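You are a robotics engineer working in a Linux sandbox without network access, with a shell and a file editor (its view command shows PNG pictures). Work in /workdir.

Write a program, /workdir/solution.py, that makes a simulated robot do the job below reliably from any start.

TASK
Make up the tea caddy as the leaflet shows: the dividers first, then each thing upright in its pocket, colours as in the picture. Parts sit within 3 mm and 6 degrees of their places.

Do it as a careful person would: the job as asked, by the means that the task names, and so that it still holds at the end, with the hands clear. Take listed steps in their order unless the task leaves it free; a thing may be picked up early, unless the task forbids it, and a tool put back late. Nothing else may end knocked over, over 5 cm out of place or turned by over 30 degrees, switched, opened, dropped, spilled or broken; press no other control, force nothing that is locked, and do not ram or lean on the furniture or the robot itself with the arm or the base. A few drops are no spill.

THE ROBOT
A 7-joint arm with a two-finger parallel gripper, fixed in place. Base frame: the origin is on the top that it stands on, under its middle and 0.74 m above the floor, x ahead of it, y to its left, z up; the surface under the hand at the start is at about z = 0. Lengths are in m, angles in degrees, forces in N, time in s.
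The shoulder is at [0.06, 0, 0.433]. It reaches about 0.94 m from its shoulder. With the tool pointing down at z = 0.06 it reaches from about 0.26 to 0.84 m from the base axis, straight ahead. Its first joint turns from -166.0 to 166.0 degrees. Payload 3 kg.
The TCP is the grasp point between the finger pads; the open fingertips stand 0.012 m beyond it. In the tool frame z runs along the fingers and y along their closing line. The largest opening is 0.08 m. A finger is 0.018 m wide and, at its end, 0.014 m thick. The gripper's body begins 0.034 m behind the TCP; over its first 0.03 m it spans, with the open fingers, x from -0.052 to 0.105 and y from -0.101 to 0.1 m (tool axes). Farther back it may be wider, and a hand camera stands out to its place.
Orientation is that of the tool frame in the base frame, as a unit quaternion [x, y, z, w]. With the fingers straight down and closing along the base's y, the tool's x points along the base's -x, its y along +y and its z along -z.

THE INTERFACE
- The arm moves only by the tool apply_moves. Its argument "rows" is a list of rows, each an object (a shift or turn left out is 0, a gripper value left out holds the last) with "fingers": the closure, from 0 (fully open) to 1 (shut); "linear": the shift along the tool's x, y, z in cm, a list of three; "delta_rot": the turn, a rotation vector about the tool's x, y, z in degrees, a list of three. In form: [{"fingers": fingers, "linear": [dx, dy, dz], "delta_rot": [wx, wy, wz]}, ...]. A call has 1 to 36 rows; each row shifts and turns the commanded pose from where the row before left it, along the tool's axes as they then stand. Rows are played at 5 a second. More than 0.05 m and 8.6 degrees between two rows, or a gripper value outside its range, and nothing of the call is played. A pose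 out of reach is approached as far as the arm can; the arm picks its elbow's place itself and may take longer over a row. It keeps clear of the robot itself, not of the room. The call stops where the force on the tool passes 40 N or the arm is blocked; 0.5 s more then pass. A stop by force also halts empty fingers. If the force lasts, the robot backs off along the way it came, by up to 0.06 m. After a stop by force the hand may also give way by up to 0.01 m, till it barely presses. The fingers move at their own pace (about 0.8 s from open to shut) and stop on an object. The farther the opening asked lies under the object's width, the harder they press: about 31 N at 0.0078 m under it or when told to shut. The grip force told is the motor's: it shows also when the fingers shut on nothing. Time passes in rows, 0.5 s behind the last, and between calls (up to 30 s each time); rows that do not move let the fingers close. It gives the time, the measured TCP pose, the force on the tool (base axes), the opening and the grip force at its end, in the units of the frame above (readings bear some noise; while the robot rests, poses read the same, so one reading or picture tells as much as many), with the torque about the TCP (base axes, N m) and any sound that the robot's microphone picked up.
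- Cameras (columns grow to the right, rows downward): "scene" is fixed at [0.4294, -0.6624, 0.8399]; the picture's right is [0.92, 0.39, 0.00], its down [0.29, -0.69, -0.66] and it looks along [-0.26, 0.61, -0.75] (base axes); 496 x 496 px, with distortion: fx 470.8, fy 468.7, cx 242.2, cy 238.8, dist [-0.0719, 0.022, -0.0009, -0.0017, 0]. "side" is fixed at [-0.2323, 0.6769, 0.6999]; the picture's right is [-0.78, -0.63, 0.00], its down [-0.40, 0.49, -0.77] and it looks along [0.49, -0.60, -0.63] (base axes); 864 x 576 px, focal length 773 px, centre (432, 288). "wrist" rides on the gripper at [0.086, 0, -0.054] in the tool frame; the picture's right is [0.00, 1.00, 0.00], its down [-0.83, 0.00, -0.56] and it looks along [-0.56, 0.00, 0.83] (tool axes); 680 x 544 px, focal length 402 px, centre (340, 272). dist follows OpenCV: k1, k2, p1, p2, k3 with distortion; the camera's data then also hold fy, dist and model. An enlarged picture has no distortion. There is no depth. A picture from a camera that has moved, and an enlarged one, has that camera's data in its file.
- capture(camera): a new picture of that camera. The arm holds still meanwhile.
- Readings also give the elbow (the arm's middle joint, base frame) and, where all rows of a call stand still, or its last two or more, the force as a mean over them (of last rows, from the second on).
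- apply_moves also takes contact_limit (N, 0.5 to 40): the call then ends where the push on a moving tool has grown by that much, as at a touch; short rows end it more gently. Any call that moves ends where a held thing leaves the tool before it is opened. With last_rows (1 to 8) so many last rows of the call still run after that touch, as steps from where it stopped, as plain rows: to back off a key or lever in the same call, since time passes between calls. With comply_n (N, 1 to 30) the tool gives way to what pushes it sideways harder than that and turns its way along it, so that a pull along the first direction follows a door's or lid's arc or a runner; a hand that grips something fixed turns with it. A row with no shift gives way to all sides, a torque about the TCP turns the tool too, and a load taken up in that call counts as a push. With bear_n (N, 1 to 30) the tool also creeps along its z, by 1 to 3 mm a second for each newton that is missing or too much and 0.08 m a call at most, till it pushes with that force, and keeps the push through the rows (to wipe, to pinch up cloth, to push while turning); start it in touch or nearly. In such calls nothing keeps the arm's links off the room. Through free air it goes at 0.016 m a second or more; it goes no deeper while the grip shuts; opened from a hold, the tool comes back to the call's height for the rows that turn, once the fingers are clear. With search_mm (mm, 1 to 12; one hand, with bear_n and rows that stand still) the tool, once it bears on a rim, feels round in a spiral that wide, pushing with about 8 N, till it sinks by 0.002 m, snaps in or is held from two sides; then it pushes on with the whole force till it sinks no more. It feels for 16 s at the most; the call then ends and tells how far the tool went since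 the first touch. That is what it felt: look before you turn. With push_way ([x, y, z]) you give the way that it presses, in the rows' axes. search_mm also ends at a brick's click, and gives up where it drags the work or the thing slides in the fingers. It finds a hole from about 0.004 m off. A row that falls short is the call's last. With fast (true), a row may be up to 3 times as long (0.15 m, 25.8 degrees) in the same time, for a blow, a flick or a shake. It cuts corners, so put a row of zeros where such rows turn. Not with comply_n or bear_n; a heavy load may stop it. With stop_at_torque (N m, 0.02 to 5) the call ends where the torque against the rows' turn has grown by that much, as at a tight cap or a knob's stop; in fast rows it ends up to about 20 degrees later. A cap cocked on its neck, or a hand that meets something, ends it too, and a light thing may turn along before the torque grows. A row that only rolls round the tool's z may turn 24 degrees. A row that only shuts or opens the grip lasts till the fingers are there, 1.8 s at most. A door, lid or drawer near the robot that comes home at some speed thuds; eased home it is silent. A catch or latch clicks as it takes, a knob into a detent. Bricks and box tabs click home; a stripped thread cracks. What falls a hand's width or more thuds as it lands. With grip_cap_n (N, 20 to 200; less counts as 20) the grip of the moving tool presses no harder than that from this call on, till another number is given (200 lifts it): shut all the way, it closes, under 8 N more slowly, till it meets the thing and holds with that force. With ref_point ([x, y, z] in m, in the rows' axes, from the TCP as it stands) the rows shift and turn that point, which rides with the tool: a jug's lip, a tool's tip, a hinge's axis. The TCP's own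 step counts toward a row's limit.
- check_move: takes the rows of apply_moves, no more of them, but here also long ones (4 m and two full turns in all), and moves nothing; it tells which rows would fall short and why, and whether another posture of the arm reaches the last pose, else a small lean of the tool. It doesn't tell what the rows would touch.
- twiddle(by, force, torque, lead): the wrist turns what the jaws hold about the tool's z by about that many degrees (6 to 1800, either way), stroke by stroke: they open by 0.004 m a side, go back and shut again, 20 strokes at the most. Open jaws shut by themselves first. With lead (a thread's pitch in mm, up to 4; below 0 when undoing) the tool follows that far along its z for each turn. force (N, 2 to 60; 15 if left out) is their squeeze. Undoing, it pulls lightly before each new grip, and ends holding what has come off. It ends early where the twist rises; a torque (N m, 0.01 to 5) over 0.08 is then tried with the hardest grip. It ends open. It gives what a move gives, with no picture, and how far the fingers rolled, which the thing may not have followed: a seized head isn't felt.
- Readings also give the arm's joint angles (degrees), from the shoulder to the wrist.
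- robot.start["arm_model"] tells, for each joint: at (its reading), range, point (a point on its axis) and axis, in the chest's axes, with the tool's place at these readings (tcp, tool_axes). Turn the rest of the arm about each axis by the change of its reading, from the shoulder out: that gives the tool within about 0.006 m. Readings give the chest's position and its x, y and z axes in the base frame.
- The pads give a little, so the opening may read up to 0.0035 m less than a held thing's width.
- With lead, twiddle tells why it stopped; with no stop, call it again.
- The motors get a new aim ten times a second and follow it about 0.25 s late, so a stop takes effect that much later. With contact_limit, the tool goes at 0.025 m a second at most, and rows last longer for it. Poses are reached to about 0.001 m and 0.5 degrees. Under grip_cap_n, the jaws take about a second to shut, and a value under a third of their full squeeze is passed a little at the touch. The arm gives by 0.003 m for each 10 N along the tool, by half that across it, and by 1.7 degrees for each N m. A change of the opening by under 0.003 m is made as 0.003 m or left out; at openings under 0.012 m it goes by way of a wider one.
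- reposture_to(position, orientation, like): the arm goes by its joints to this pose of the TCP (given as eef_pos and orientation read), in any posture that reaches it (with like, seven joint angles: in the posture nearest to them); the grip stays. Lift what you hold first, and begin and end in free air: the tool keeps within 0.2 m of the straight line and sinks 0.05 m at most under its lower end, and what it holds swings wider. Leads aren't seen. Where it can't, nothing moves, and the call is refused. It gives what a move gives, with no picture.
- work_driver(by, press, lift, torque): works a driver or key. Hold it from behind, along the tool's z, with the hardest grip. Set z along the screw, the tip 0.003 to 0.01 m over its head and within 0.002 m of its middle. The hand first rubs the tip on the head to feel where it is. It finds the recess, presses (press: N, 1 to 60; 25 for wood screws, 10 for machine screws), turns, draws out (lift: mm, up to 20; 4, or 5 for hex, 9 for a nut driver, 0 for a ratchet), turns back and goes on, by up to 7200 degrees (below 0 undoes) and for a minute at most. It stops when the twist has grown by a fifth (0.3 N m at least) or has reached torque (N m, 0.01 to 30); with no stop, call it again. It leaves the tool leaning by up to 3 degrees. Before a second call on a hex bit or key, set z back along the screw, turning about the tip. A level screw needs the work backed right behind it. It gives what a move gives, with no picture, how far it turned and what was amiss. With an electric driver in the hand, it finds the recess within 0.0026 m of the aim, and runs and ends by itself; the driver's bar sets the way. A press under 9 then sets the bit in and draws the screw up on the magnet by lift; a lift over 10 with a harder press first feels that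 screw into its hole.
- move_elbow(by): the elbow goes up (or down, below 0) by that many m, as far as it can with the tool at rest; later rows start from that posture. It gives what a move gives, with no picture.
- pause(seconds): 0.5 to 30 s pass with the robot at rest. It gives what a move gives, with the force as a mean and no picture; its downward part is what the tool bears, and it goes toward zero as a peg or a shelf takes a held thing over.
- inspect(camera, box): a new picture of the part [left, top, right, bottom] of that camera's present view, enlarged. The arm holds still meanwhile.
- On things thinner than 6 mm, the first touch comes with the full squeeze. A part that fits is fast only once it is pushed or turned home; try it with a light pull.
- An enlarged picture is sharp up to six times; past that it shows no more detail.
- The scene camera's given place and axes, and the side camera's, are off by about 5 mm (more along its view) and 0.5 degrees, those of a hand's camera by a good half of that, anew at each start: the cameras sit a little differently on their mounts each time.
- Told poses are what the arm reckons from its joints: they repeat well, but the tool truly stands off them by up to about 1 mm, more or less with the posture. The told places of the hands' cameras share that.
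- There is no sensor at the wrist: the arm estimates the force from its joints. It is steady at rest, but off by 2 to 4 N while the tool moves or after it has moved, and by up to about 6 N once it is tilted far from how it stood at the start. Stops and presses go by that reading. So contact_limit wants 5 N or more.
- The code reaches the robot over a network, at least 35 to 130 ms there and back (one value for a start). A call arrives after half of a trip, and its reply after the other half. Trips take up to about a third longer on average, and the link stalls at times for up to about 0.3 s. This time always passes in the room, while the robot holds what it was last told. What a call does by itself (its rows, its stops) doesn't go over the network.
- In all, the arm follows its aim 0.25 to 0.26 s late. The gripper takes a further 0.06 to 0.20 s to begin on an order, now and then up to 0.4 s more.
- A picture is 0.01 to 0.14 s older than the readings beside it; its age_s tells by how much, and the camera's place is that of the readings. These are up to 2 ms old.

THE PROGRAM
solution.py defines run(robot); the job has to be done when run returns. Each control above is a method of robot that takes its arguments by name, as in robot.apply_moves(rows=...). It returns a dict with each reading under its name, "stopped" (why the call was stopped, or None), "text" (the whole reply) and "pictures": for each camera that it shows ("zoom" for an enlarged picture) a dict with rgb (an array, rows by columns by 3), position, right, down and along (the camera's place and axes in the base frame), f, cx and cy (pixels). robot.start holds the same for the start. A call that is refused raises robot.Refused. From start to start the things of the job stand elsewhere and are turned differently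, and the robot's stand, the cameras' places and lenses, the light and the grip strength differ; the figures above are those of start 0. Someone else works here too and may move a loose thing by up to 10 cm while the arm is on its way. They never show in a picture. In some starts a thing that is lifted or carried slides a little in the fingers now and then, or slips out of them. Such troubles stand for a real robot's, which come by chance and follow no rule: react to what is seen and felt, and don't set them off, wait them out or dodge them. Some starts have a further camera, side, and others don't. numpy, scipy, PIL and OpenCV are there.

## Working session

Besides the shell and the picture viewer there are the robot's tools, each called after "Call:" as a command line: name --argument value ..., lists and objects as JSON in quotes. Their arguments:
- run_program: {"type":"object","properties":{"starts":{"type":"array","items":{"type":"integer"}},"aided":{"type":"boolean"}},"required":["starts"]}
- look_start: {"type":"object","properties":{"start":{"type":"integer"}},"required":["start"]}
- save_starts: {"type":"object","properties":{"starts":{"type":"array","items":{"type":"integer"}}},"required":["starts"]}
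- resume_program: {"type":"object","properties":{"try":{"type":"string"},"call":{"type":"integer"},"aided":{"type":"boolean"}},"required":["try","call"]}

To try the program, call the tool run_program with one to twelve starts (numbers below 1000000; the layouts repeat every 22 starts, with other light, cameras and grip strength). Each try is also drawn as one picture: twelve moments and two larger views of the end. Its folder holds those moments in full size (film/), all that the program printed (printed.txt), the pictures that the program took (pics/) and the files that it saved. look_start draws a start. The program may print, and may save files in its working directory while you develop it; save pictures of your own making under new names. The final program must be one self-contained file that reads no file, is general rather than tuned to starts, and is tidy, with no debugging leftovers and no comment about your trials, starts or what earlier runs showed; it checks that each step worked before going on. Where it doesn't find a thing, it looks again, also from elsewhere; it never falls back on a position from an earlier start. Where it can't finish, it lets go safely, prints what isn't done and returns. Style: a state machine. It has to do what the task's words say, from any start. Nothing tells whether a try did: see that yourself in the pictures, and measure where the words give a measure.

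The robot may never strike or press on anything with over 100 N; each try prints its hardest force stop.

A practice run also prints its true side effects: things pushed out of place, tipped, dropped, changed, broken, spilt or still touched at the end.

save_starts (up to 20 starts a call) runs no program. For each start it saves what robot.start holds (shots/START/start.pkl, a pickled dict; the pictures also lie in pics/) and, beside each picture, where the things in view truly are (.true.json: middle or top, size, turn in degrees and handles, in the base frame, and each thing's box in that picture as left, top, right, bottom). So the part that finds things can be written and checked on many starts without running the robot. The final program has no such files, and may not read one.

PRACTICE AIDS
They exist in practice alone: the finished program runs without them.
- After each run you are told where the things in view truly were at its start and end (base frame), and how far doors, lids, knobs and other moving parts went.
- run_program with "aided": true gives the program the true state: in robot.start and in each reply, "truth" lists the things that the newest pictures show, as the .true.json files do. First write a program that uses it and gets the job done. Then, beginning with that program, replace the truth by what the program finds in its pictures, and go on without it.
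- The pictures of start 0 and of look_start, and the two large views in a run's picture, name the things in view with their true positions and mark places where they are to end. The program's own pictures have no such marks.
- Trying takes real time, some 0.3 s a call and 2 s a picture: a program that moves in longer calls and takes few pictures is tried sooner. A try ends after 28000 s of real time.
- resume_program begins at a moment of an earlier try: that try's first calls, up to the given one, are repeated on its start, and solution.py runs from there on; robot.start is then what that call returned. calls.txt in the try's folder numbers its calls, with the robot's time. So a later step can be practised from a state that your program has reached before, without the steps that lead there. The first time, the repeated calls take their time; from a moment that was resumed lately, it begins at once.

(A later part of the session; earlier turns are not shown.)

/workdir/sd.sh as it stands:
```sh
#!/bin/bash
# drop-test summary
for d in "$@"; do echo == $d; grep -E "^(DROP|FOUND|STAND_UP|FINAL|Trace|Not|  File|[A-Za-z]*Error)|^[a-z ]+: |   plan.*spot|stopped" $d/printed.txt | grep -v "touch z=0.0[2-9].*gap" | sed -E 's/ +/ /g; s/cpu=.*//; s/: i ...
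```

Call:
run_program --starts '[12,3,17]' --aided true

```text
start 12: the program ran to its end; ended at 2613 s after 1722 calls; force stops 0; side effects: none; picture: runs/030_start12/film.png
truly, at the start (base frame, m): tea caddy middle [0.303, 0.165, 0.016], turned -90.0 degrees; long divider middle [0.39, 0.455, 0.015], turned -90.0 degrees; sugar pot lid middle [0.31, 0.385, 0.018], turned -90.0 degrees; short divider middle [0.34, 0.52, 0.015], turned -90.0 degrees; short divider middle [0.29, 0.52, 0.015], turned -90.0 degrees; purple coffee pod middle [0.29, -0.265, 0.02], turned -64.0 degrees; gold coffee pod middle [0.123, -0.258, 0.016], turned -150.0 degrees; teal coffee pod middle [0.213, -0.192, 0.02], turned -2.0 degrees; sugar pot middle [0.21, 0.385, 0.024], turned -90.0 degrees; pod block middle [0.21, 0.517, 0.021], turned -90.0 degrees; tea cup middle [0.273, -0.07, 0.035], turned -90.0 degrees; tea cup middle [0.273, -0.16, 0.035], turned -90.0 degrees; mint tea carton middle [0.207, -0.269, 0.036], turned -81.0 degrees; breakfast tea carton middle [0.381, -0.191, 0.036], turned -160.0 degrees; camomile tea carton middle [0.37, -0.059, 0.036], turned -90.0 degrees; jasmine tea carton middle [0.37, -0.123, 0.036], turned -90.0 degrees
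truly, at the end (base frame, m): tea caddy middle [0.303, 0.165, 0.016], turned -90.0 degrees; long divider middle [0.311, 0.165, 0.021], turned -90.0 degrees; sugar pot lid middle [0.277, 0.166, 0.057], turned -90.0 degrees; short divider middle [0.303, 0.108, 0.021], turned 0.0 degrees; short divider middle [0.304, 0.223, 0.021], turned 0.0 degrees; purple coffee pod middle [0.339, 0.165, 0.044], turned -5.0 degrees; teal coffee pod middle [0.338, 0.128, 0.044], turned -83.0 degrees; sugar pot middle [0.277, 0.166, 0.03], turned -90.0 degrees; pod block middle [0.339, 0.165, 0.027], turned -90.0 degrees; tea cup middle [0.205, 0.514, 0.032], turned 93.0 degrees; tea cup middle [0.119, -0.152, 0.028], turned 175.0 degrees; mint tea carton middle [0.338, 0.09, 0.042], turned -90.0 degrees; breakfast tea carton middle [0.292, -0.265, 0.024], turned -90.0 degrees; camomile tea carton middle [0.339, 0.242, 0.042], turned -90.0 degrees; jasmine tea carton middle [0.337, 0.057, 0.042], turned 90.0 degrees; tea caddy leaflet middle [0.543, 0.151, 0.133], turned -90.0 degrees
                                                                                                                                                                                                                                                                                                                                                                                                                                                                           
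                                                                                                                                                                                                                                                                                                                                                                                                                                                                                                                                                                                                                                                                                                                                                                                                                                                                                                                                                                                                                                                                                                                                                                                                                                                                                                                                                                                                                                                                                                                                                                                                                                                                                                                                                                                                                                                                                                                                                                                                                                                                               

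END calls 1722 pics 495 t=2613 cpu=322

start 3: the program ran to its end; ended at 2352 s after 1507 calls; force stops 0; side effects: none; picture: runs/030_start3/film.png
truly, at the start (base frame, m): tea caddy middle [0.319, 0.0, 0.016], turned 89.0 degrees; long divider middle [0.39, 0.305, 0.015], turned -90.0 degrees; sugar pot lid middle [0.31, 0.235, 0.018], turned -90.0 degrees; short divider middle [0.34, 0.37, 0.015], turned -90.0 degrees; short divider middle [0.29, 0.37, 0.015], turned -90.0 degrees; purple coffee pod middle [0.202, -0.383, 0.02], turned -84.0 degrees; gold coffee pod middle [0.113, -0.329, 0.016], turned 32.0 degrees; teal coffee pod middle [0.262, -0.403, 0.02], turned -166.0 degrees; sugar pot middle [0.21, 0.235, 0.024], turned -90.0 degrees; pod block middle [0.21, 0.367, 0.021], turned -90.0 degrees; tea cup middle [0.284, -0.197, 0.035], turned -169.0 degrees; tea cup middle [0.273, -0.31, 0.035], turned -90.0 degrees; mint tea carton middle [0.37, -0.401, 0.036], turned -90.0 degrees; breakfast tea carton middle [0.37, -0.337, 0.036], turned -90.0 degrees; camomile tea carton middle [0.37, -0.209, 0.036], turned -90.0 degrees; jasmine tea carton middle [0.37, -0.273, 0.036], turned -90.0 degrees
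truly, at the end (base frame, m): tea caddy middle [0.319, 0.0, 0.016], turned 89.0 degrees; long divider middle [0.312, 0.0, 0.021], turned -91.0 degrees; sugar pot lid middle [0.346, -0.001, 0.057], turned -91.0 degrees; short divider middle [0.318, -0.059, 0.021], turned 179.0 degrees; short divider middle [0.32, 0.057, 0.021], turned 179.0 degrees; purple coffee pod middle [0.186, -0.402, 0.02], turned -45.0 degrees; gold coffee pod middle [0.285, -0.035, 0.044], turned 98.0 degrees; teal coffee pod middle [0.285, 0.035, 0.044], turned -172.0 degrees; sugar pot middle [0.347, -0.001, 0.03], turned -91.0 degrees; pod block middle [0.286, 0.0, 0.027], turned -91.0 degrees; tea cup middle [0.345, -0.094, 0.041], turned 136.0 degrees; tea cup middle [0.348, 0.092, 0.041], turned 135.0 degrees; mint tea carton middle [0.286, 0.076, 0.042], turned 89.0 degrees; breakfast tea carton middle [0.283, -0.109, 0.042], turned 89.0 degrees; camomile tea carton middle [0.283, -0.077, 0.042], turned -91.0 degrees; jasmine tea carton middle [0.286, 0.109, 0.042], turned -91.0 degrees
                                                                                                                                                                                                                                                                                                                                                                                                                                                                           
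                                                                                                                                                                                                                                                                                                                                                                                                                                                                                                                                                                                                                                                                                                                                                                                                                                                                                                                                                                                                                                                                                                                                                                                                                                                                                                                                                                                                                                                                                                                                                                                                                                                                                                                                                                                                                                                                                                                                                                                                                                                                               

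END calls 1507 pics 454 t=2352 cpu=282

start 17: the program ran to its end; ended at 2129 s after 1422 calls; force stops 0; side effects: none; picture: runs/030_start17/film.png
truly, at the start (base frame, m): tea caddy middle [0.272, -0.053, 0.016], turned -79.0 degrees; long divider middle [0.39, 0.255, 0.015], turned -90.0 degrees; sugar pot lid middle [0.31, 0.185, 0.018], turned -90.0 degrees; short divider middle [0.34, 0.32, 0.015], turned -90.0 degrees; short divider middle [0.29, 0.32, 0.015], turned -90.0 degrees; purple coffee pod middle [0.306, -0.468, 0.02], turned -78.0 degrees; gold coffee pod middle [0.384, -0.468, 0.02], turned 168.0 degrees; teal coffee pod middle [0.114, -0.471, 0.016], turned 157.0 degrees; sugar pot middle [0.21, 0.185, 0.024], turned -90.0 degrees; pod block middle [0.21, 0.317, 0.021], turned -90.0 degrees; tea cup middle [0.269, -0.258, 0.035], turned 24.0 degrees; tea cup middle [0.273, -0.36, 0.035], turned -90.0 degrees; mint tea carton middle [0.12, -0.392, 0.032], turned 137.0 degrees; breakfast tea carton middle [0.364, -0.406, 0.036], turned 114.0 degrees; camomile tea carton middle [0.37, -0.259, 0.036], turned -90.0 degrees; jasmine tea carton middle [0.37, -0.323, 0.036], turned -90.0 degrees
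truly, at the end (base frame, m): tea caddy middle [0.311, -0.046, 0.016], turned -79.0 degrees; long divider middle [0.319, -0.044, 0.021], turned -79.0 degrees; sugar pot lid middle [0.285, -0.051, 0.057], turned -79.0 degrees; short divider middle [0.3, 0.011, 0.021], turned 11.0 degrees; short divider middle [0.323, -0.103, 0.021], turned 11.0 degrees; purple coffee pod middle [0.346, -0.039, 0.044], turned -96.0 degrees; gold coffee pod middle [0.339, -0.004, 0.044], turned 80.0 degrees; teal coffee pod middle [0.353, -0.074, 0.044], turned -59.0 degrees; sugar pot middle [0.285, -0.051, 0.03], turned -79.0 degrees; pod block middle [0.346, -0.039, 0.027], turned -79.0 degrees; tea cup middle [0.266, 0.039, 0.041], turned -145.0 degrees; tea cup middle [0.115, -0.382, 0.031], turned 86.0 degrees; mint tea carton middle [0.36, -0.115, 0.042], turned 101.0 degrees; breakfast tea carton middle [0.325, 0.068, 0.042], turned -79.0 degrees; camomile tea carton middle [0.331, 0.035, 0.042], turned -79.0 degrees; jasmine tea carton middle [0.368, -0.322, 0.02], turned 88.0 degrees
                                                                                                                                                                                                                                                                                                                                                                                                                                                                           
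                                                                                                                                                                                                                                                                                                                                                                                                                                                                                                                                                                                                                                                                                                                                                                                                                                                                                                                                                                                                                                                                                                                                                                                                                                                                                                                                                                                                                                                                                                                                                                                                                                                                                                                                                                                                                                                                                                                                                                                                                                                                               

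END calls 1422 pics 437 t=2129 cpu=270
```

```bash
cd /workdir && ./sd.sh runs/030*
```

```text
== runs/030_start12
FOUND pod block mid [209.52 518.73 18.16] tilt 0 facing 0.00 truth ([0.21, 0.517, 0.021], 0)
FOUND right divider mid [341.21 522.42 12.34] tilt 0 facing 1.74 truth ([0.34, 0.52, 0.015], 0)
FOUND left divider mid [290.48 522.12 14.84] tilt 0 facing 0.92 truth ([0.29, 0.52, 0.015], 0)
DROP purple pod axis 0 angle 27
FOUND purple pod mid [ 321.94 -236.22 19.08] tilt 86 facing 1.39 truth ([0.321, -0.238, 0.02], 87)
DROP gold pod axis 1 angle 31
FOUND gold pod mid [ 211.1 -230.37 20.39] tilt 97 facing 0.05 truth ([0.211, -0.232, 0.02], 87)
FOUND gold pod mid [ 211.63 -230.63 20.34] tilt 87 facing 0.60 truth ([0.211, -0.232, 0.02], 87)
 plan green carton grip [ 0. 0. 58.] yaw 180 lean 12 cost 189 spot
 plan gold pod grip [-7.99 0.11 16.44] yaw 0 lean -87 cost 819 spot
gold pod: the fingers did not close on it
FOUND gold pod mid [ 210.28 -230.81 21.11] tilt 86 facing 0.90 truth ([0.211, -0.232, 0.02], 87)
 plan gold pod grip [-7.98 -0.03 16.59] yaw 360 lean -86 cost 1171 spot
gold pod: the fingers did not close on it
FOUND gold pod mid [ 210.7 -231.14 21.03] tilt 86 facing 0.70 truth ([0.211, -0.232, 0.02], 87)
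 plan gold pod grip [-7.98 -0.1 16.59] yaw 360 lean -86 cost 1577 spot
gold pod: the fingers did not close on it
FOUND gold pod mid [ 210.84 -231.24 21.21] tilt 86 facing 0.72 truth ([0.211, -0.233, 0.02], 87)
 plan gold pod grip [-7.98 -0.05 16.53] yaw 360 lean -86 cost 1972 spot
gold pod: the fingers did not close on it
FOUND gold pod mid [ 210.96 -231.65 20.97] tilt 86 facing 0.87 truth ([0.212, -0.233, 0.02], 87)
 plan gold pod grip [-7.98 -0.05 16.5 ] yaw 360 lean -86 cost 2374 spot
gold pod: the fingers did not close on it
FOUND gold pod mid [ 210.88 -231.6 21.34] tilt 85 facing 0.89 truth ([0.212, -0.233, 0.02], 87)
 plan gold pod grip [-7.97 -0.04 16.64] yaw 0 lean -85 cost 2775 spot
gold pod: the fingers did not close on it
FOUND gold pod mid [ 210.96 -231.79 21.19] tilt 86 facing 0.76 truth ([0.212, -0.233, 0.02], 87)
 plan gold pod grip [-7.98 -0.11 16.59] yaw 360 lean -86 cost 3177 spot
gold pod: the fingers did not close on it
FOUND gold pod mid [ 210.97 -232.03 21.23] tilt 86 facing 0.87 truth ([0.212, -0.233, 0.02], 87)
DROP teal pod axis 0 angle 25
FOUND teal pod mid [ 213.67 -193.28 19.64] tilt 1 facing 2.71 truth ([0.213, -0.195, 0.02], 0)
DROP red carton axis 1 angle 45
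FOUND red carton mid [ 379.26 -182.26 22.29] tilt 82 facing 3.39 truth ([0.378, -0.184, 0.024], 82)
 plan right cup grip [ 0. 0. 60.] yaw 210 lean 12 cost 159 spot
 plan purple pod grip [-7.98 -0.04 16.5 ] yaw 0 lean -74 cost 800 spot
purple pod: the fingers did not close on it
FOUND purple pod mid [ 318.38 -231.78 17.66] tilt 87 facing 1.68 truth ([0.318, -0.233, 0.02], 87)
 plan purple pod grip [-7.99 -0.06 16.43] yaw 0 lean -75 cost 1220 spot
STAND_UP purple pod #636 t=940 
purple pod: set down, to be gripped anew
FOUND purple pod mid [ 282.6 -265.2 18.53] tilt 87 facing 1.50 truth ([0.282, -0.267, 0.02], 87)
 plan purple pod grip [-7.99 0.03 16.44] yaw 180 lean 75 cost 766 spot
purple pod: the fingers did not close on it
FOUND purple pod mid [ 282.54 -266.02 17.38] tilt 87 facing 1.58 truth ([0.282, -0.267, 0.02], 87)
 plan purple pod grip [-7.99 0.01 16.39] yaw 180 lean 75 cost 1150 spot
purple pod: the fingers did not close on it
FOUND purple pod mid [ 283.35 -266.55 19.53] tilt 87 facing 1.48 truth ([0.282, -0.267, 0.02], 87)
 plan purple pod grip [-7.99 0.01 16.42] yaw 360 lean -75 cost 1529 spot
purple pod: the fingers did not close on it
FOUND purple pod mid [ 282.12 -265.9 17.86] tilt 87 facing 1.63 truth ([0.282, -0.267, 0.02], 87)
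 plan purple pod grip [-5.48 0. 23.24] yaw 180 lean 66 cost 361 spot
STAND_UP purple pod #811 t=1203 
purple pod: set down, to be gripped anew
FOUND purple pod mid [ 295.48 -256.21 18.16] tilt 0 facing 4.14 truth ([0.295, -0.257, 0.02], 0)
 plan red carton grip [22.48 -0.01 35.07] yaw 90 lean -0 cost 720 spot
STAND_UP red carton #876 t=1295 
red carton: set down, to be gripped anew
FOUND red carton mid [ 292.54 -261. 21.34] tilt 92 facing 2.55 truth ([0.292, -0.262, 0.024], 93)
 plan red carton grip [22.71 3.15 31.05] yaw 180 lean 88 cost 679 spot
STAND_UP red carton #906 t=1341 
red carton: set down, to be gripped anew
FOUND red carton mid [ 293.44 -262.37 21.71] tilt 95 facing 2.58 truth ([0.293, -0.264, 0.024], 96)
 plan red carton grip [22.69 1.41 29.9 ] yaw 0 lean -85 cost 699 spot
STAND_UP red carton #936 t=1390 
red carton: set down, to be gripped anew
FOUND red carton mid [ 290.71 -265.08 22.9 ] tilt 95 facing 2.59 truth ([0.291, -0.265, 0.024], 96)
 plan red carton grip [-22.75 -1.76 30.1 ] yaw 274 lean -0 cost 679 spot
STAND_UP red carton #966 t=1440 
red carton: set down, to be gripped anew
FOUND red carton mid [ 292.76 -262.23 21.75] tilt 90 facing 2.41 truth ([0.293, -0.263, 0.023], 90)
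 plan red carton grip [22.1 3.89 32.01] yaw 280 lean 0 cost 722 spot
STAND_UP red carton #997 t=1488 
red carton: set down, to be gripped anew
FOUND red carton mid [ 288.74 -265.8 21.19] tilt 88 facing 2.44 truth ([0.289, -0.267, 0.024], 88)
 plan red carton grip [22.58 3.36 32.7 ] yaw 254 lean 1 cost 703 spot
STAND_UP red carton #1032 t=1539 
red carton: set down, to be gripped anew
FOUND red carton mid [ 289.86 -264.3 21.43] tilt 88 facing 2.37 truth ([0.29, -0.266, 0.024], 88)
 plan red carton grip [22.68 3.47 32.73] yaw 111 lean 0 cost 786 spot
STAND_UP red carton #1070 t=1594 
red carton: set down, to be gripped anew
FOUND red carton mid [ 293.87 -263.03 21.25] tilt 91 facing 2.56 truth ([0.292, -0.265, 0.024], 92)
DROP yellow carton axis 1 angle 48
FOUND yellow carton mid [374.81 -70.73 18.18] tilt 88 facing 1.59 truth ([0.374, -0.071, 0.02], 90)
DROP blue carton axis 0 angle 32
FOUND blue carton mid [ 368.03 -138.09 35.07] tilt 1 facing 0.65 truth ([0.368, -0.139, 0.036], 0)
 plan yellow carton grip [19.52 -0.13 32.53] yaw 258 lean 0 cost 734 spot
STAND_UP yellow carton #1188 t=1767 
yellow carton: set down, to be gripped anew
FOUND yellow carton mid [ 380.53 -189.95 17.77] tilt 89 facing 2.29 truth ([0.38, -0.19, 0.02], 90)
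 plan yellow carton grip [-5.97 0. 42.23] yaw 180 lean 84 cost 242 spot
STAND_UP yellow carton #1219 t=1813 
yellow carton: set down, to be gripped anew
FOUND yellow carton mid [ 374. -130.72 34.81] tilt 1 facing 1.32 truth ([0.374, -0.131, 0.036], 0)
DROP green carton axis 0 angle 21
FOUND green carton mid [211.15 526.74 35.54] tilt 1 facing 1.13 truth ([0.211, 0.525, 0.036], 0)
DROP left cup axis 1 angle 41
FOUND left cup mid [274.88 -3.25 33.02] tilt 173 facing 2.20 truth ([0.272, 0.004, 0.037], 25)
 plan left cup grip [-2.23 -3.86 14.59] yaw 240 lean -48 cost 148 spot
 plan left cup grip [-2.23 -3.86 14.59] yaw 240 lean -48 cost 143 spot
left cup: not where it was
FOUND left cup mid [271.02 -6.19 37.5 ] tilt 172 facing 2.29 truth ([0.272, 0.004, 0.037], 25)
 plan left cup grip [ 0.31 -0.54 12.63] yaw 120 lean 6 cost 175 spot
 plan left cup grip [-0. -4.01 14.14] yaw 270 lean -42 cost 237 spot
left cup: not where it was
FOUND left cup mid [271.64 6.51 40.94] tilt 169 facing 1.67 truth ([0.272, 0.004, 0.037], 25)
 plan left cup grip [-0. -2.44 13.12] yaw 90 lean 24 cost 269 spot
STAND_UP left cup #1506 t=2256 
left cup: set down, to be gripped anew
FOUND left cup mid [214.36 508.96 32.79] tilt 89 facing 0.88 truth ([0.216, 0.508, 0.032], 88)
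 plan left cup grip [-5.97 0. 40.93] yaw 180 lean 84 cost 129 spot
STAND_UP left cup #1541 t=2312 
left cup: set down, to be gripped anew
FOUND left cup mid [204.51 516.66 35.85] tilt 180 facing 0.17 truth ([0.204, 0.514, 0.035], 0)
FOUND left cup mid [204.51 517.35 39.97] tilt 174 facing 0.57 truth ([0.204, 0.514, 0.035], 0)
 plan left cup grip [-0.31 0.54 12.63] yaw 300 lean 6 cost 74 spot
STAND_UP left cup #1582 t=2382 
left cup: set down, to be gripped anew
FOUND left cup mid [203.45 525.15 32.77] tilt 89 facing 0.80 truth ([0.205, 0.523, 0.032], 88)
 plan left cup grip [-4.46 0. 44.31] yaw 360 lean -48 cost 143 spot
STAND_UP left cup #1617 t=2440 
left cup: set down, to be gripped anew
FOUND left cup mid [199.62 524.15 35.89] tilt 179 facing 0.15 truth ([0.199, 0.521, 0.035], 0)
FOUND left cup mid [199.92 524.79 40.43] tilt 173 facing 0.68 truth ([0.199, 0.521, 0.035], 0)
 plan left cup grip [-0.54 0.31 12.63] yaw 330 lean 6 cost 74 spot
STAND_UP left cup #1658 t=2512 
left cup: set down, to be gripped anew
FOUND left cup mid [203.31 515.75 32.44] tilt 89 facing 0.89 truth ([0.205, 0.514, 0.032], 88)
DROP right cup axis 1 angle 36
FOUND right cup mid [ 120.05 -153.16 32.33] tilt 86 facing 2.22 truth ([0.119, -0.152, 0.028], 88)
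Not in place: gold pod, red carton, left cup, right cup
FINAL BAD gold pod 466.7 mm 0 deg tilt 87; red carton 540.9 mm 0 deg tilt 92; left cup 266.0 mm 0 deg tilt 88; right cup 273.9 mm 0 deg
== runs/030_start17
FOUND right divider mid [287.9 318.68 12.6 ] tilt 0 facing 0.62 truth ([0.29, 0.32, 0.015], 0)
 plan caddy grip [ 0. 64. 32.] yaw 180 lean 12 cost 194 spot
DROP purple pod axis 1 angle 33
FOUND purple pod mid [ 291.79 -473.6 19.69] tilt 0 facing 3.73 truth ([0.293, -0.472, 0.02], 0)
DROP gold pod axis 1 angle 35
FOUND gold pod mid [ 396. -449.96 20.18] tilt 87 facing 0.74 truth ([0.397, -0.449, 0.02], 87)
 plan gold pod grip [-7.98 -0.1 16.48] yaw 1 lean 81 cost 826 spot
gold pod: the fingers did not close on it
FOUND gold pod mid [ 398.66 -450.13 21.56] tilt 85 facing 1.12 truth ([0.399, -0.448, 0.02], 87)
 plan gold pod grip [-7.97 0.03 16.7 ] yaw 360 lean 83 cost 1213 spot
gold pod: the fingers did not close on it
FOUND gold pod mid [ 392.62 -451.43 21.02] tilt 88 facing 0.91 truth ([0.393, -0.45, 0.02], 87)
 plan gold pod grip [-8. 0.02 16.25] yaw 360 lean 80 cost 1626 spot
gold pod: the fingers did not close on it
FOUND gold pod mid [ 392.12 -452.15 20.56] tilt 85 facing 1.04 truth ([0.393, -0.45, 0.02], 87)
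DROP teal pod axis 1 angle 38
FOUND teal pod mid [ -72.38 -471.26 17.79] tilt 87 facing 0.76 truth ([-0.074, -0.47, 0.016], 87)
 plan teal pod grip [-5.71 0. 22.65] yaw 180 lean 72 cost 164 spot
STAND_UP teal pod #379 t=551 
teal pod: set down, to be gripped anew
FOUND teal pod mid [ 100.21 -479.57 15.44] tilt 0 facing 3.80 truth ([0.101, -0.478, 0.016], 0)
 plan red carton grip [ 0. 0. 58.] yaw 360 lean -0 cost 33 spot
 plan gold pod grip [-4.85 0. 24.33] yaw 360 lean -54 cost 294 spot
STAND_UP gold pod #467 t=674 
gold pod: set down, to be gripped anew
FOUND gold pod mid [ 390.66 -463.88 19.49] tilt 1 facing 3.24 truth ([0.391, -0.463, 0.02], 0)
DROP red carton axis 1 angle 38
FOUND red carton mid [ 87.09 -486.09 13.86] tilt 90 facing 2.61 truth ([0.087, -0.485, 0.016], 90)
 plan red carton grip [ 5.87 0. 42.85] yaw 360 lean 78 cost 303 spot
STAND_UP red carton #556 t=799 
red carton: set down, to be gripped anew
FOUND red carton mid [ 92.94 -480.56 30.81] tilt 1 facing 0.99 truth ([0.094, -0.479, 0.032], 0)
DROP yellow carton axis 1 angle 21
FOUND yellow carton mid [ 367.66 -238.48 36.25] tilt 3 facing 0.77 truth ([0.369, -0.237, 0.036], 0)
DROP blue carton axis 1 angle 25
FOUND blue carton mid [ 382.5 -308.33 22.17] tilt 89 facing 3.31 truth ([0.382, -0.308, 0.024], 84)
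 plan blue carton grip [20.45 1. 32.53] yaw 273 lean -0 cost 689 spot
STAND_UP blue carton #705 t=1000 
blue carton: set down, to be gripped anew
FOUND blue carton mid [ 364.87 -409.06 18.2 ] tilt 89 facing 3.22 truth ([0.366, -0.407, 0.02], 90)
 plan blue carton grip [18.99 -0.05 32.25] yaw 180 lean -89 cost 728 spot
STAND_UP blue carton #738 t=1053 
blue carton: set down, to be gripped anew
FOUND blue carton mid [ 362.64 -408.11 17.26] tilt 90 facing 3.35 truth ([0.365, -0.408, 0.02], 90)
 plan blue carton grip [18.92 -0.15 32.14] yaw 180 lean 78 cost 700 spot
STAND_UP blue carton #771 t=1104 
blue carton: set down, to be gripped anew
FOUND blue carton mid [ 362.16 -405.47 16.88] tilt 89 facing 3.22 truth ([0.364, -0.406, 0.02], 90)
 plan blue carton grip [19.1 0.19 32.22] yaw 103 lean 0 cost 695 spot
STAND_UP blue carton #804 t=1151 
blue carton: set down, to be gripped anew
FOUND blue carton mid [ 362.32 -406.88 17.82] tilt 91 facing 3.34 truth ([0.363, -0.407, 0.02], 90)
 plan blue carton grip [18.96 0.13 31.82] yaw 102 lean -0 cost 1074 spot
STAND_UP blue carton #837 t=1199 
blue carton: set down, to be gripped anew
FOUND blue carton mid [ 361.89 -406.66 17.13] tilt 89 facing 3.22 truth ([0.363, -0.407, 0.02], 90)
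 plan blue carton grip [18.95 0.11 32.18] yaw 78 lean -0 cost 816 spot
STAND_UP blue carton #871 t=1251 
blue carton: set down, to be gripped anew
FOUND blue carton mid [ 370.3 -325.13 18.08] tilt 91 facing 3.39 truth ([0.371, -0.322, 0.02], 90)
 plan blue carton grip [19.14 -0.14 31.72] yaw 246 lean -0 cost 723 spot
STAND_UP blue carton #904 t=1303 
blue carton: set down, to be gripped anew
FOUND blue carton mid [ 367.41 -322.98 17.66] tilt 89 facing 3.34 truth ([0.368, -0.322, 0.02], 90)
DROP green carton axis 1 angle 42
FOUND green carton mid [ 61.51 -427.83 15.57] tilt 86 facing 2.21 truth ([0.062, -0.427, 0.016], 90)
 plan green carton grip [ 5.71 0. 43.45] yaw 360 lean 72 cost 206 spot
STAND_UP green carton #965 t=1398 
green carton: set down, to be gripped anew
FOUND green carton mid [ 112.82 -396.44 31.29] tilt 1 facing 0.92 truth ([0.113, -0.395, 0.032], 0)
DROP left cup axis 1 angle 21
FOUND left cup mid [ 274.16 -267.84 36.08] tilt 0 facing 2.89 truth ([0.275, -0.268, 0.035], 0)
DROP right cup axis 1 angle 40
FOUND right cup mid [ 181.21 -358.11 35.38] tilt 80 facing 0.80 truth ([0.183, -0.357, 0.035], 79)
 plan right cup grip [-4.46 0. 44.31] yaw 360 lean -48 cost 130 spot
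STAND_UP right cup #1171 t=1710 
right cup: set down, to be gripped anew
FOUND right cup mid [ 104.08 -390.41 36.28] tilt 178 facing 1.88 truth ([0.104, -0.389, 0.031], 0)
 plan right cup grip [ 0.31 0.54 12.63] yaw 240 lean 6 cost 84 spot
STAND_UP right cup #1207 t=1772 
right cup: set down, to be gripped anew
FOUND right cup mid [ 85. -485.01 28.55] tilt 89 facing 0.98 truth ([0.087, -0.485, 0.027], 88)
 plan right cup grip [-5.87 0. 41.55] yaw 180 lean 78 cost 113 spot
STAND_UP right cup #1245 t=1831 
right cup: set down, to be gripped anew
FOUND right cup mid [ 112.33 -393.72 37.16] tilt 176 facing 2.09 truth ([0.113, -0.393, 0.031], 0)
 plan right cup grip [-0.31 0.54 12.63] yaw 300 lean 6 cost 86 spot
STAND_UP right cup #1280 t=1891 
right cup: set down, to be gripped anew
FOUND right cup mid [ 94.96 -473.79 28.77] tilt 89 facing 1.00 truth ([0.096, -0.474, 0.028], 88)
 plan right cup grip [-5.87 0. 41.55] yaw 180 lean 78 cost 514 spot
STAND_UP right cup #1318 t=1953 
right cup: set down, to be gripped anew
FOUND right cup mid [ 103.15 -395.2 36.61] tilt 174 facing 1.12 truth ([0.104, -0.395, 0.031], 0)
 plan right cup grip [ 0.54 0.31 12.63] yaw 210 lean 6 cost 99 spot
STAND_UP right cup #1353 t=2016 
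right cup: set down, to be gripped anew
FOUND right cup mid [ 107.59 -470.19 29.12] tilt 89 facing 1.23 truth ([0.108, -0.47, 0.028], 88)
 plan right cup grip [-4.01 0. 44.76] yaw 360 lean -42 cost 544 spot
STAND_UP right cup #1389 t=2074 
right cup: set down, to be gripped anew
FOUND right cup mid [ 114.44 -382.16 36.89] tilt 174 facing 1.08 truth ([0.115, -0.382, 0.031], 0)
Not in place: blue carton, right cup
FINAL BAD blue carton 177.3 mm 13 deg tilt 90; right cup 184.8 mm 0 deg tilt 0 worst 184.8
== runs/030_start3
DROP purple pod axis 1 angle 48
FOUND purple pod mid [ 197.29 -390.03 17.05] tilt 87 facing 1.19 truth ([0.197, -0.389, 0.02], 87)
 plan purple pod grip [-7.99 -0. 16.37] yaw 0 lean 81 cost 789 spot
purple pod: the fingers did not close on it
FOUND purple pod mid [ 197.72 -389.19 17.76] tilt 88 facing 1.40 truth ([0.197, -0.389, 0.02], 87)
 plan purple pod grip [-8. -0.01 16.28] yaw 0 lean 80 cost 1178 spot
purple pod: the fingers did not close on it
FOUND purple pod mid [ 198.85 -388.08 17.05] tilt 92 facing 1.17 truth ([0.198, -0.389, 0.02], 87)
 plan purple pod grip [-8. 0.02 15.72] yaw 360 lean 76 cost 1602 spot
purple pod: the fingers did not close on it
FOUND purple pod mid [ 199.19 -386.78 18.53] tilt 93 facing 0.74 truth ([0.198, -0.389, 0.02], 87)
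 plan purple pod grip [-7.99 -0.01 15.55] yaw 0 lean 75 cost 1988 spot
purple pod: the fingers did not close on it
FOUND purple pod mid [ 198.82 -387.95 16.9 ] tilt 92 facing 0.92 truth ([0.198, -0.389, 0.02], 87)
 plan purple pod grip [-7.99 -0. 15.69] yaw 0 lean 76 cost 2404 spot
purple pod: the fingers did not close on it
FOUND purple pod mid [ 197.55 -389.44 17.18] tilt 88 facing 1.13 truth ([0.197, -0.389, 0.02], 87)
 plan purple pod grip [-7.99 -0.02 16.3 ] yaw 0 lean 80 cost 2788 spot
purple pod: the fingers did not close on it
FOUND purple pod mid [ 198.47 -388.42 18.16] tilt 87 facing 1.66 truth ([0.197, -0.388, 0.02], 87)
 plan purple pod grip [-7.99 0. 16.4 ] yaw 360 lean 81 cost 3203 spot
purple pod: the fingers did not close on it
FOUND purple pod mid [ 198.26 -388.5 17.88] tilt 87 facing 1.59 truth ([0.197, -0.388, 0.02], 87)
DROP gold pod axis 0 angle 35
FOUND gold pod mid [ 66.24 -347.15 13.87] tilt 87 facing 1.89 truth ([0.066, -0.347, 0.016], 87)
 plan gold pod grip [-5.71 0. 22.65] yaw 180 lean 72 cost 255 spot
STAND_UP gold pod #385 t=592 
gold pod: set down, to be gripped anew
FOUND gold pod mid [ 105.85 -340.92 15.59] tilt 0 facing 3.22 truth ([0.104, -0.341, 0.016], 0)
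DROP teal pod axis 0 angle 50
FOUND teal pod mid [ 327.29 -322.44 19.79] tilt 90 facing 0.95 truth ([0.327, -0.323, 0.02], 87)
DROP red carton axis 1 angle 25
FOUND red carton mid [ 351.75 -325.62 31.06] tilt 3 facing 0.29 truth ([0.365, -0.334, 0.035], 52)
FOUND red carton None truth ([0.365, -0.334, 0.035], 52)
FOUND red carton mid [ 367.32 -334.05 33.18] tilt 64 facing 1.86 truth ([0.365, -0.334, 0.035], 52)
 plan red carton grip [-28.04 0.28 45.79] yaw 89 lean 0 cost 678 spot
 plan red carton grip [-27.51 0.08 53.71] yaw 180 lean 52 cost 769 spot
STAND_UP red carton #530 t=839 
red carton: set down, to be gripped anew
FOUND red carton mid [219.55 351.1 18.05] tilt 89 facing 2.59 truth ([0.218, 0.351, 0.02], 90)
 plan red carton grip [ 5.97 0. 42.23] yaw 360 lean 84 cost 238 spot
STAND_UP red carton #561 t=893 
red carton: set down, to be gripped anew
FOUND red carton mid [201.09 370.83 34.51] tilt 0 facing 1.47 truth ([0.201, 0.371, 0.036], 0)
 #617 apply_moves stopped: stopped in row 5: the held thing left the tool; the commanded pose is now the measured one z=0.1356 F=[3.0, 
yellow carton: it did not come up
FOUND yellow carton mid [ 363.69 -212.33 34.98] tilt 0 facing 0.63 truth ([0.363, -0.213, 0.036], 0)
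DROP yellow carton axis 0 angle 39
FOUND yellow carton mid [ 422.56 -181.14 35.72] tilt 169 facing 0.65 truth ([0.428, -0.179, 0.035], 109)
 plan yellow carton grip [ 0. -1.85 13.49] yaw 90 lean 18 cost 156 spot
STAND_UP yellow carton #675 t=1079 
yellow carton: set down, to be gripped anew
FOUND yellow carton mid [187.66 376.52 34.15] tilt 180 facing 1.49 truth ([0.188, 0.376, 0.036], 180)
 plan yellow carton grip [ 0. 2.44 13.72] yaw 270 lean 24 cost 96 spot
STAND_UP yellow carton #706 t=1133 
yellow carton: set down, to be gripped anew
FOUND yellow carton mid [208.51 374.66 26.37] tilt 89 facing 2.23 truth ([0.209, 0.374, 0.028], 90)
 plan yellow carton grip [ 0. 5.87 42.85] yaw 90 lean 78 cost 155 spot
STAND_UP yellow carton #737 t=1186 
yellow carton: set down, to be gripped anew
FOUND yellow carton mid [198.85 371.18 34.56] tilt 0 facing 1.36 truth ([0.197, 0.371, 0.036], 0)
DROP blue carton axis 1 angle 28
FOUND blue carton mid [ 380.23 -291.32 17.56] tilt 89 facing 3.38 truth ([0.379, -0.29, 0.02], 90)
 plan blue carton grip [19.01 0.09 32.23] yaw 258 lean 0 cost 742 spot
STAND_UP blue carton #827 t=1323 
blue carton: set down, to be gripped anew
FOUND blue carton mid [ 105.81 -339.29 14.15] tilt 90 facing 2.62 truth ([0.104, -0.34, 0.016], 90)
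 plan green carton grip [ 0. 0. 58.] yaw 360 lean -0 cost 81 spot
 plan teal pod grip [-5.48 0. 23.24] yaw 180 lean 66 cost 171 spot
teal pod: not where it was
FOUND teal pod mid [ 319.96 -336.79 20.2 ] tilt 89 facing 1.61 truth ([0.32, -0.337, 0.02], 87)
 plan teal pod grip [-4.46 0. 24.81] yaw 360 lean -48 cost 163 spot
STAND_UP teal pod #910 t=1452 
teal pod: set down, to be gripped anew
FOUND teal pod mid [ 378.51 -343.19 17.96] tilt 0 facing 3.85 truth ([0.378, -0.343, 0.02], 0)
 plan blue carton grip [ 5.71 0. 43.45] yaw 360 lean 72 cost 272 spot
STAND_UP blue carton #973 t=1548 
blue carton: set down, to be gripped anew
FOUND blue carton mid [ 109.02 -333.75 30.83] tilt 1 facing 1.58 truth ([0.108, -0.335, 0.032], 0)
DROP green carton axis 0 angle 42
FOUND green carton mid [227.34 326.57 33.28] tilt 168 facing 0.35 truth ([0.224, 0.328, 0.042], 49)
FOUND green carton None truth ([0.224, 0.328, 0.042], 49)
FOUND green carton mid [227.48 325.83 32.75] tilt 169 facing 0.34 truth ([0.224, 0.328, 0.042], 49)
FOUND green carton mid [224.19 328.72 42.75] tilt 178 facing 0.54 truth ([0.224, 0.328, 0.042], 49)
 plan green carton grip [ 0. 2.44 13.72] yaw 270 lean 24 cost 156 spot
STAND_UP green carton #1122 t=1778 
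green carton: set down, to be gripped anew
FOUND green carton mid [ 94.89 -299.27 13.8 ] tilt 89 facing 3.16 truth ([0.093, -0.299, 0.016], 90)
 plan green carton grip [ 5.87 0. 42.85] yaw 360 lean 78 cost 385 spot
STAND_UP green carton #1159 t=1836 
green carton: set down, to be gripped anew
FOUND green carton mid [ 107.52 -333.56 30.48] tilt 0 facing 1.40 truth ([0.106, -0.332, 0.032], 0)
lid: not in its place
DROP left cup axis 0 angle 23
FOUND left cup mid [ 300.44 -206.74 34.61] tilt 0 facing 0.47 truth ([0.299, -0.207, 0.035], 0)
FOUND left cup mid [ 300.71 -206.53 35.04] tilt 0 facing 0.65 truth ([0.299, -0.207, 0.035], 0)
DROP right cup axis 0 angle 32
FOUND right cup mid [ 194.89 -342.83 31.68] tilt 89 facing 1.59 truth ([0.195, -0.343, 0.032], 88)
 plan right cup grip [-8. -0. 31.12] yaw 180 lean 89 cost 741 spot
right cup: the fingers did not close on it
FOUND right cup mid [ 192.77 -340.32 30.58] tilt 88 facing 1.46 truth ([0.192, -0.34, 0.032], 88)
 plan right cup grip [-8. -0. 31.23] yaw 360 lean -88 cost 765 spot
STAND_UP right cup #1420 t=2216 
right cup: set down, to be gripped anew
FOUND right cup mid [ 365.08 -335.85 31.98] tilt 89 facing 1.21 truth ([0.363, -0.336, 0.032], 88)
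 plan right cup grip [-5.87 0. 41.55] yaw 180 lean 78 cost 133 spot
STAND_UP right cup #1451 t=2266 
right cup: set down, to be gripped anew
FOUND right cup mid [ 377.66 -332.26 34.59] tilt 1 facing 1.45 truth ([0.377, -0.332, 0.035], 0)
Not in place: purple pod
FINAL BAD purple pod 415.1 mm 0 deg tilt 87 worst 415.1
```

```bash
cd /workdir && wc -l src/* && ls runs | tail -5 && cat exp/drop.py && cat build.sh sd.sh
```

```text
   142 src/00_head.py
   129 src/10_kin.py
   284 src/20_shapes.py
   280 src/30_vision.py
   162 src/40_detect.py
   217 src/50_plan.py
   232 src/60_parts.py
   108 src/70_arm.py
   598 src/80_job.py
  2152 total
029_start12
029_start8
030_start12
030_start17
030_start3

# ---- injected drops (dev)
DROP = ('pod', 'carton', 'cup')
_grasp, _find, _learn = Job.grasp, Job.find, Job.learn_facing
_done = set()
def _dropping(self):
    out = _grasp(self); tr = self.transfer; part = tr.part
    if out is State.CARRY and part.name.split()[-1] in DROP and part.name not in _done and tr.spot is None:
        _done.add(part.name)
        rng = np.random.default_rng(int(abs(part.pose[0, 3] * 1e5)))
        here = self.arm.aim; axis = int(rng.random() < 0.7); angle = rng.uniform(*DROP_TILT)
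        for yaw in rng.permutation(np.arange(0, 360, 30)):
            pose = frame(here[:3, 3] + DROP_RISE * Z, turn(2, yaw) @ turn(1, 180) @ turn(axis, angle))
            postures, costs = good_postures([pose], self.table.tall())
            if len(costs) and hand_cost(pose, 0.06, self.table.solids(part), []) < 1 and self.arm.swing(Station(pose, pose, postures, costs), self.table.tall()):
                break
        print('DROP', part.name, 'axis', axis, 'angle %.0f' % angle)
        self.arm.set_gap(tr.grip.ready)
        self.arm.robot.pause(seconds=1.5)
        return self.dropped()
    return out
def _state(self, thing):
    spy = self.arm.robot; t = None if thing.pose is None else true_pose(spy, thing, thing.pose)
    if t is None: t = [x for x in spy.truth or [] if x['name'] == true_name(thing.name)]; t = t[0] if t else None
    print('FOUND', thing.name, None if thing.pose is None else 'mid %s tilt %.0f facing %.2f' % (moved(thing.pose, thing.shape.size * Z / 2) * 1000, tilt_of(thing.pose), thing.facing), 'truth', t and (t['centre'], t['tilt']))
def _finding(self):
    missing = self.missing(); out = _find(self)
    for thing in missing: _state(self, thing)
    return out
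def _learning(self, thing):
    _learn(self, thing); _state(self, thing)
Job.grasp, Job.find, Job.learn_facing = _dropping, _finding, _learning
DROP_TILT, DROP_RISE = (20, 50), 0.0
#!/bin/bash
# usage: build.sh [exp file]; with an exp file its run() replaces the real one
cd /workdir; cat src/*.py > lib.py; cat lib.py $1 > solution.py; python3 -c "import ast;ast.parse(open('solution.py').read())"
#!/bin/bash
# drop-test summary
for d in "$@"; do echo == $d; grep -E "^(DROP|FOUND|STAND_UP|FINAL|Trace|Not|  File|[A-Za-z]*Error)|^[a-z ]+: |   plan.*spot|stopped" $d/printed.txt | grep -v "touch z=0.0[2-9].*gap" | sed -E 's/ +/ /g; s/cpu=.*//; s/: it slipped out of the fingers/ slipped/' | grep -v " slipped$" | cut -c1-135; done
```

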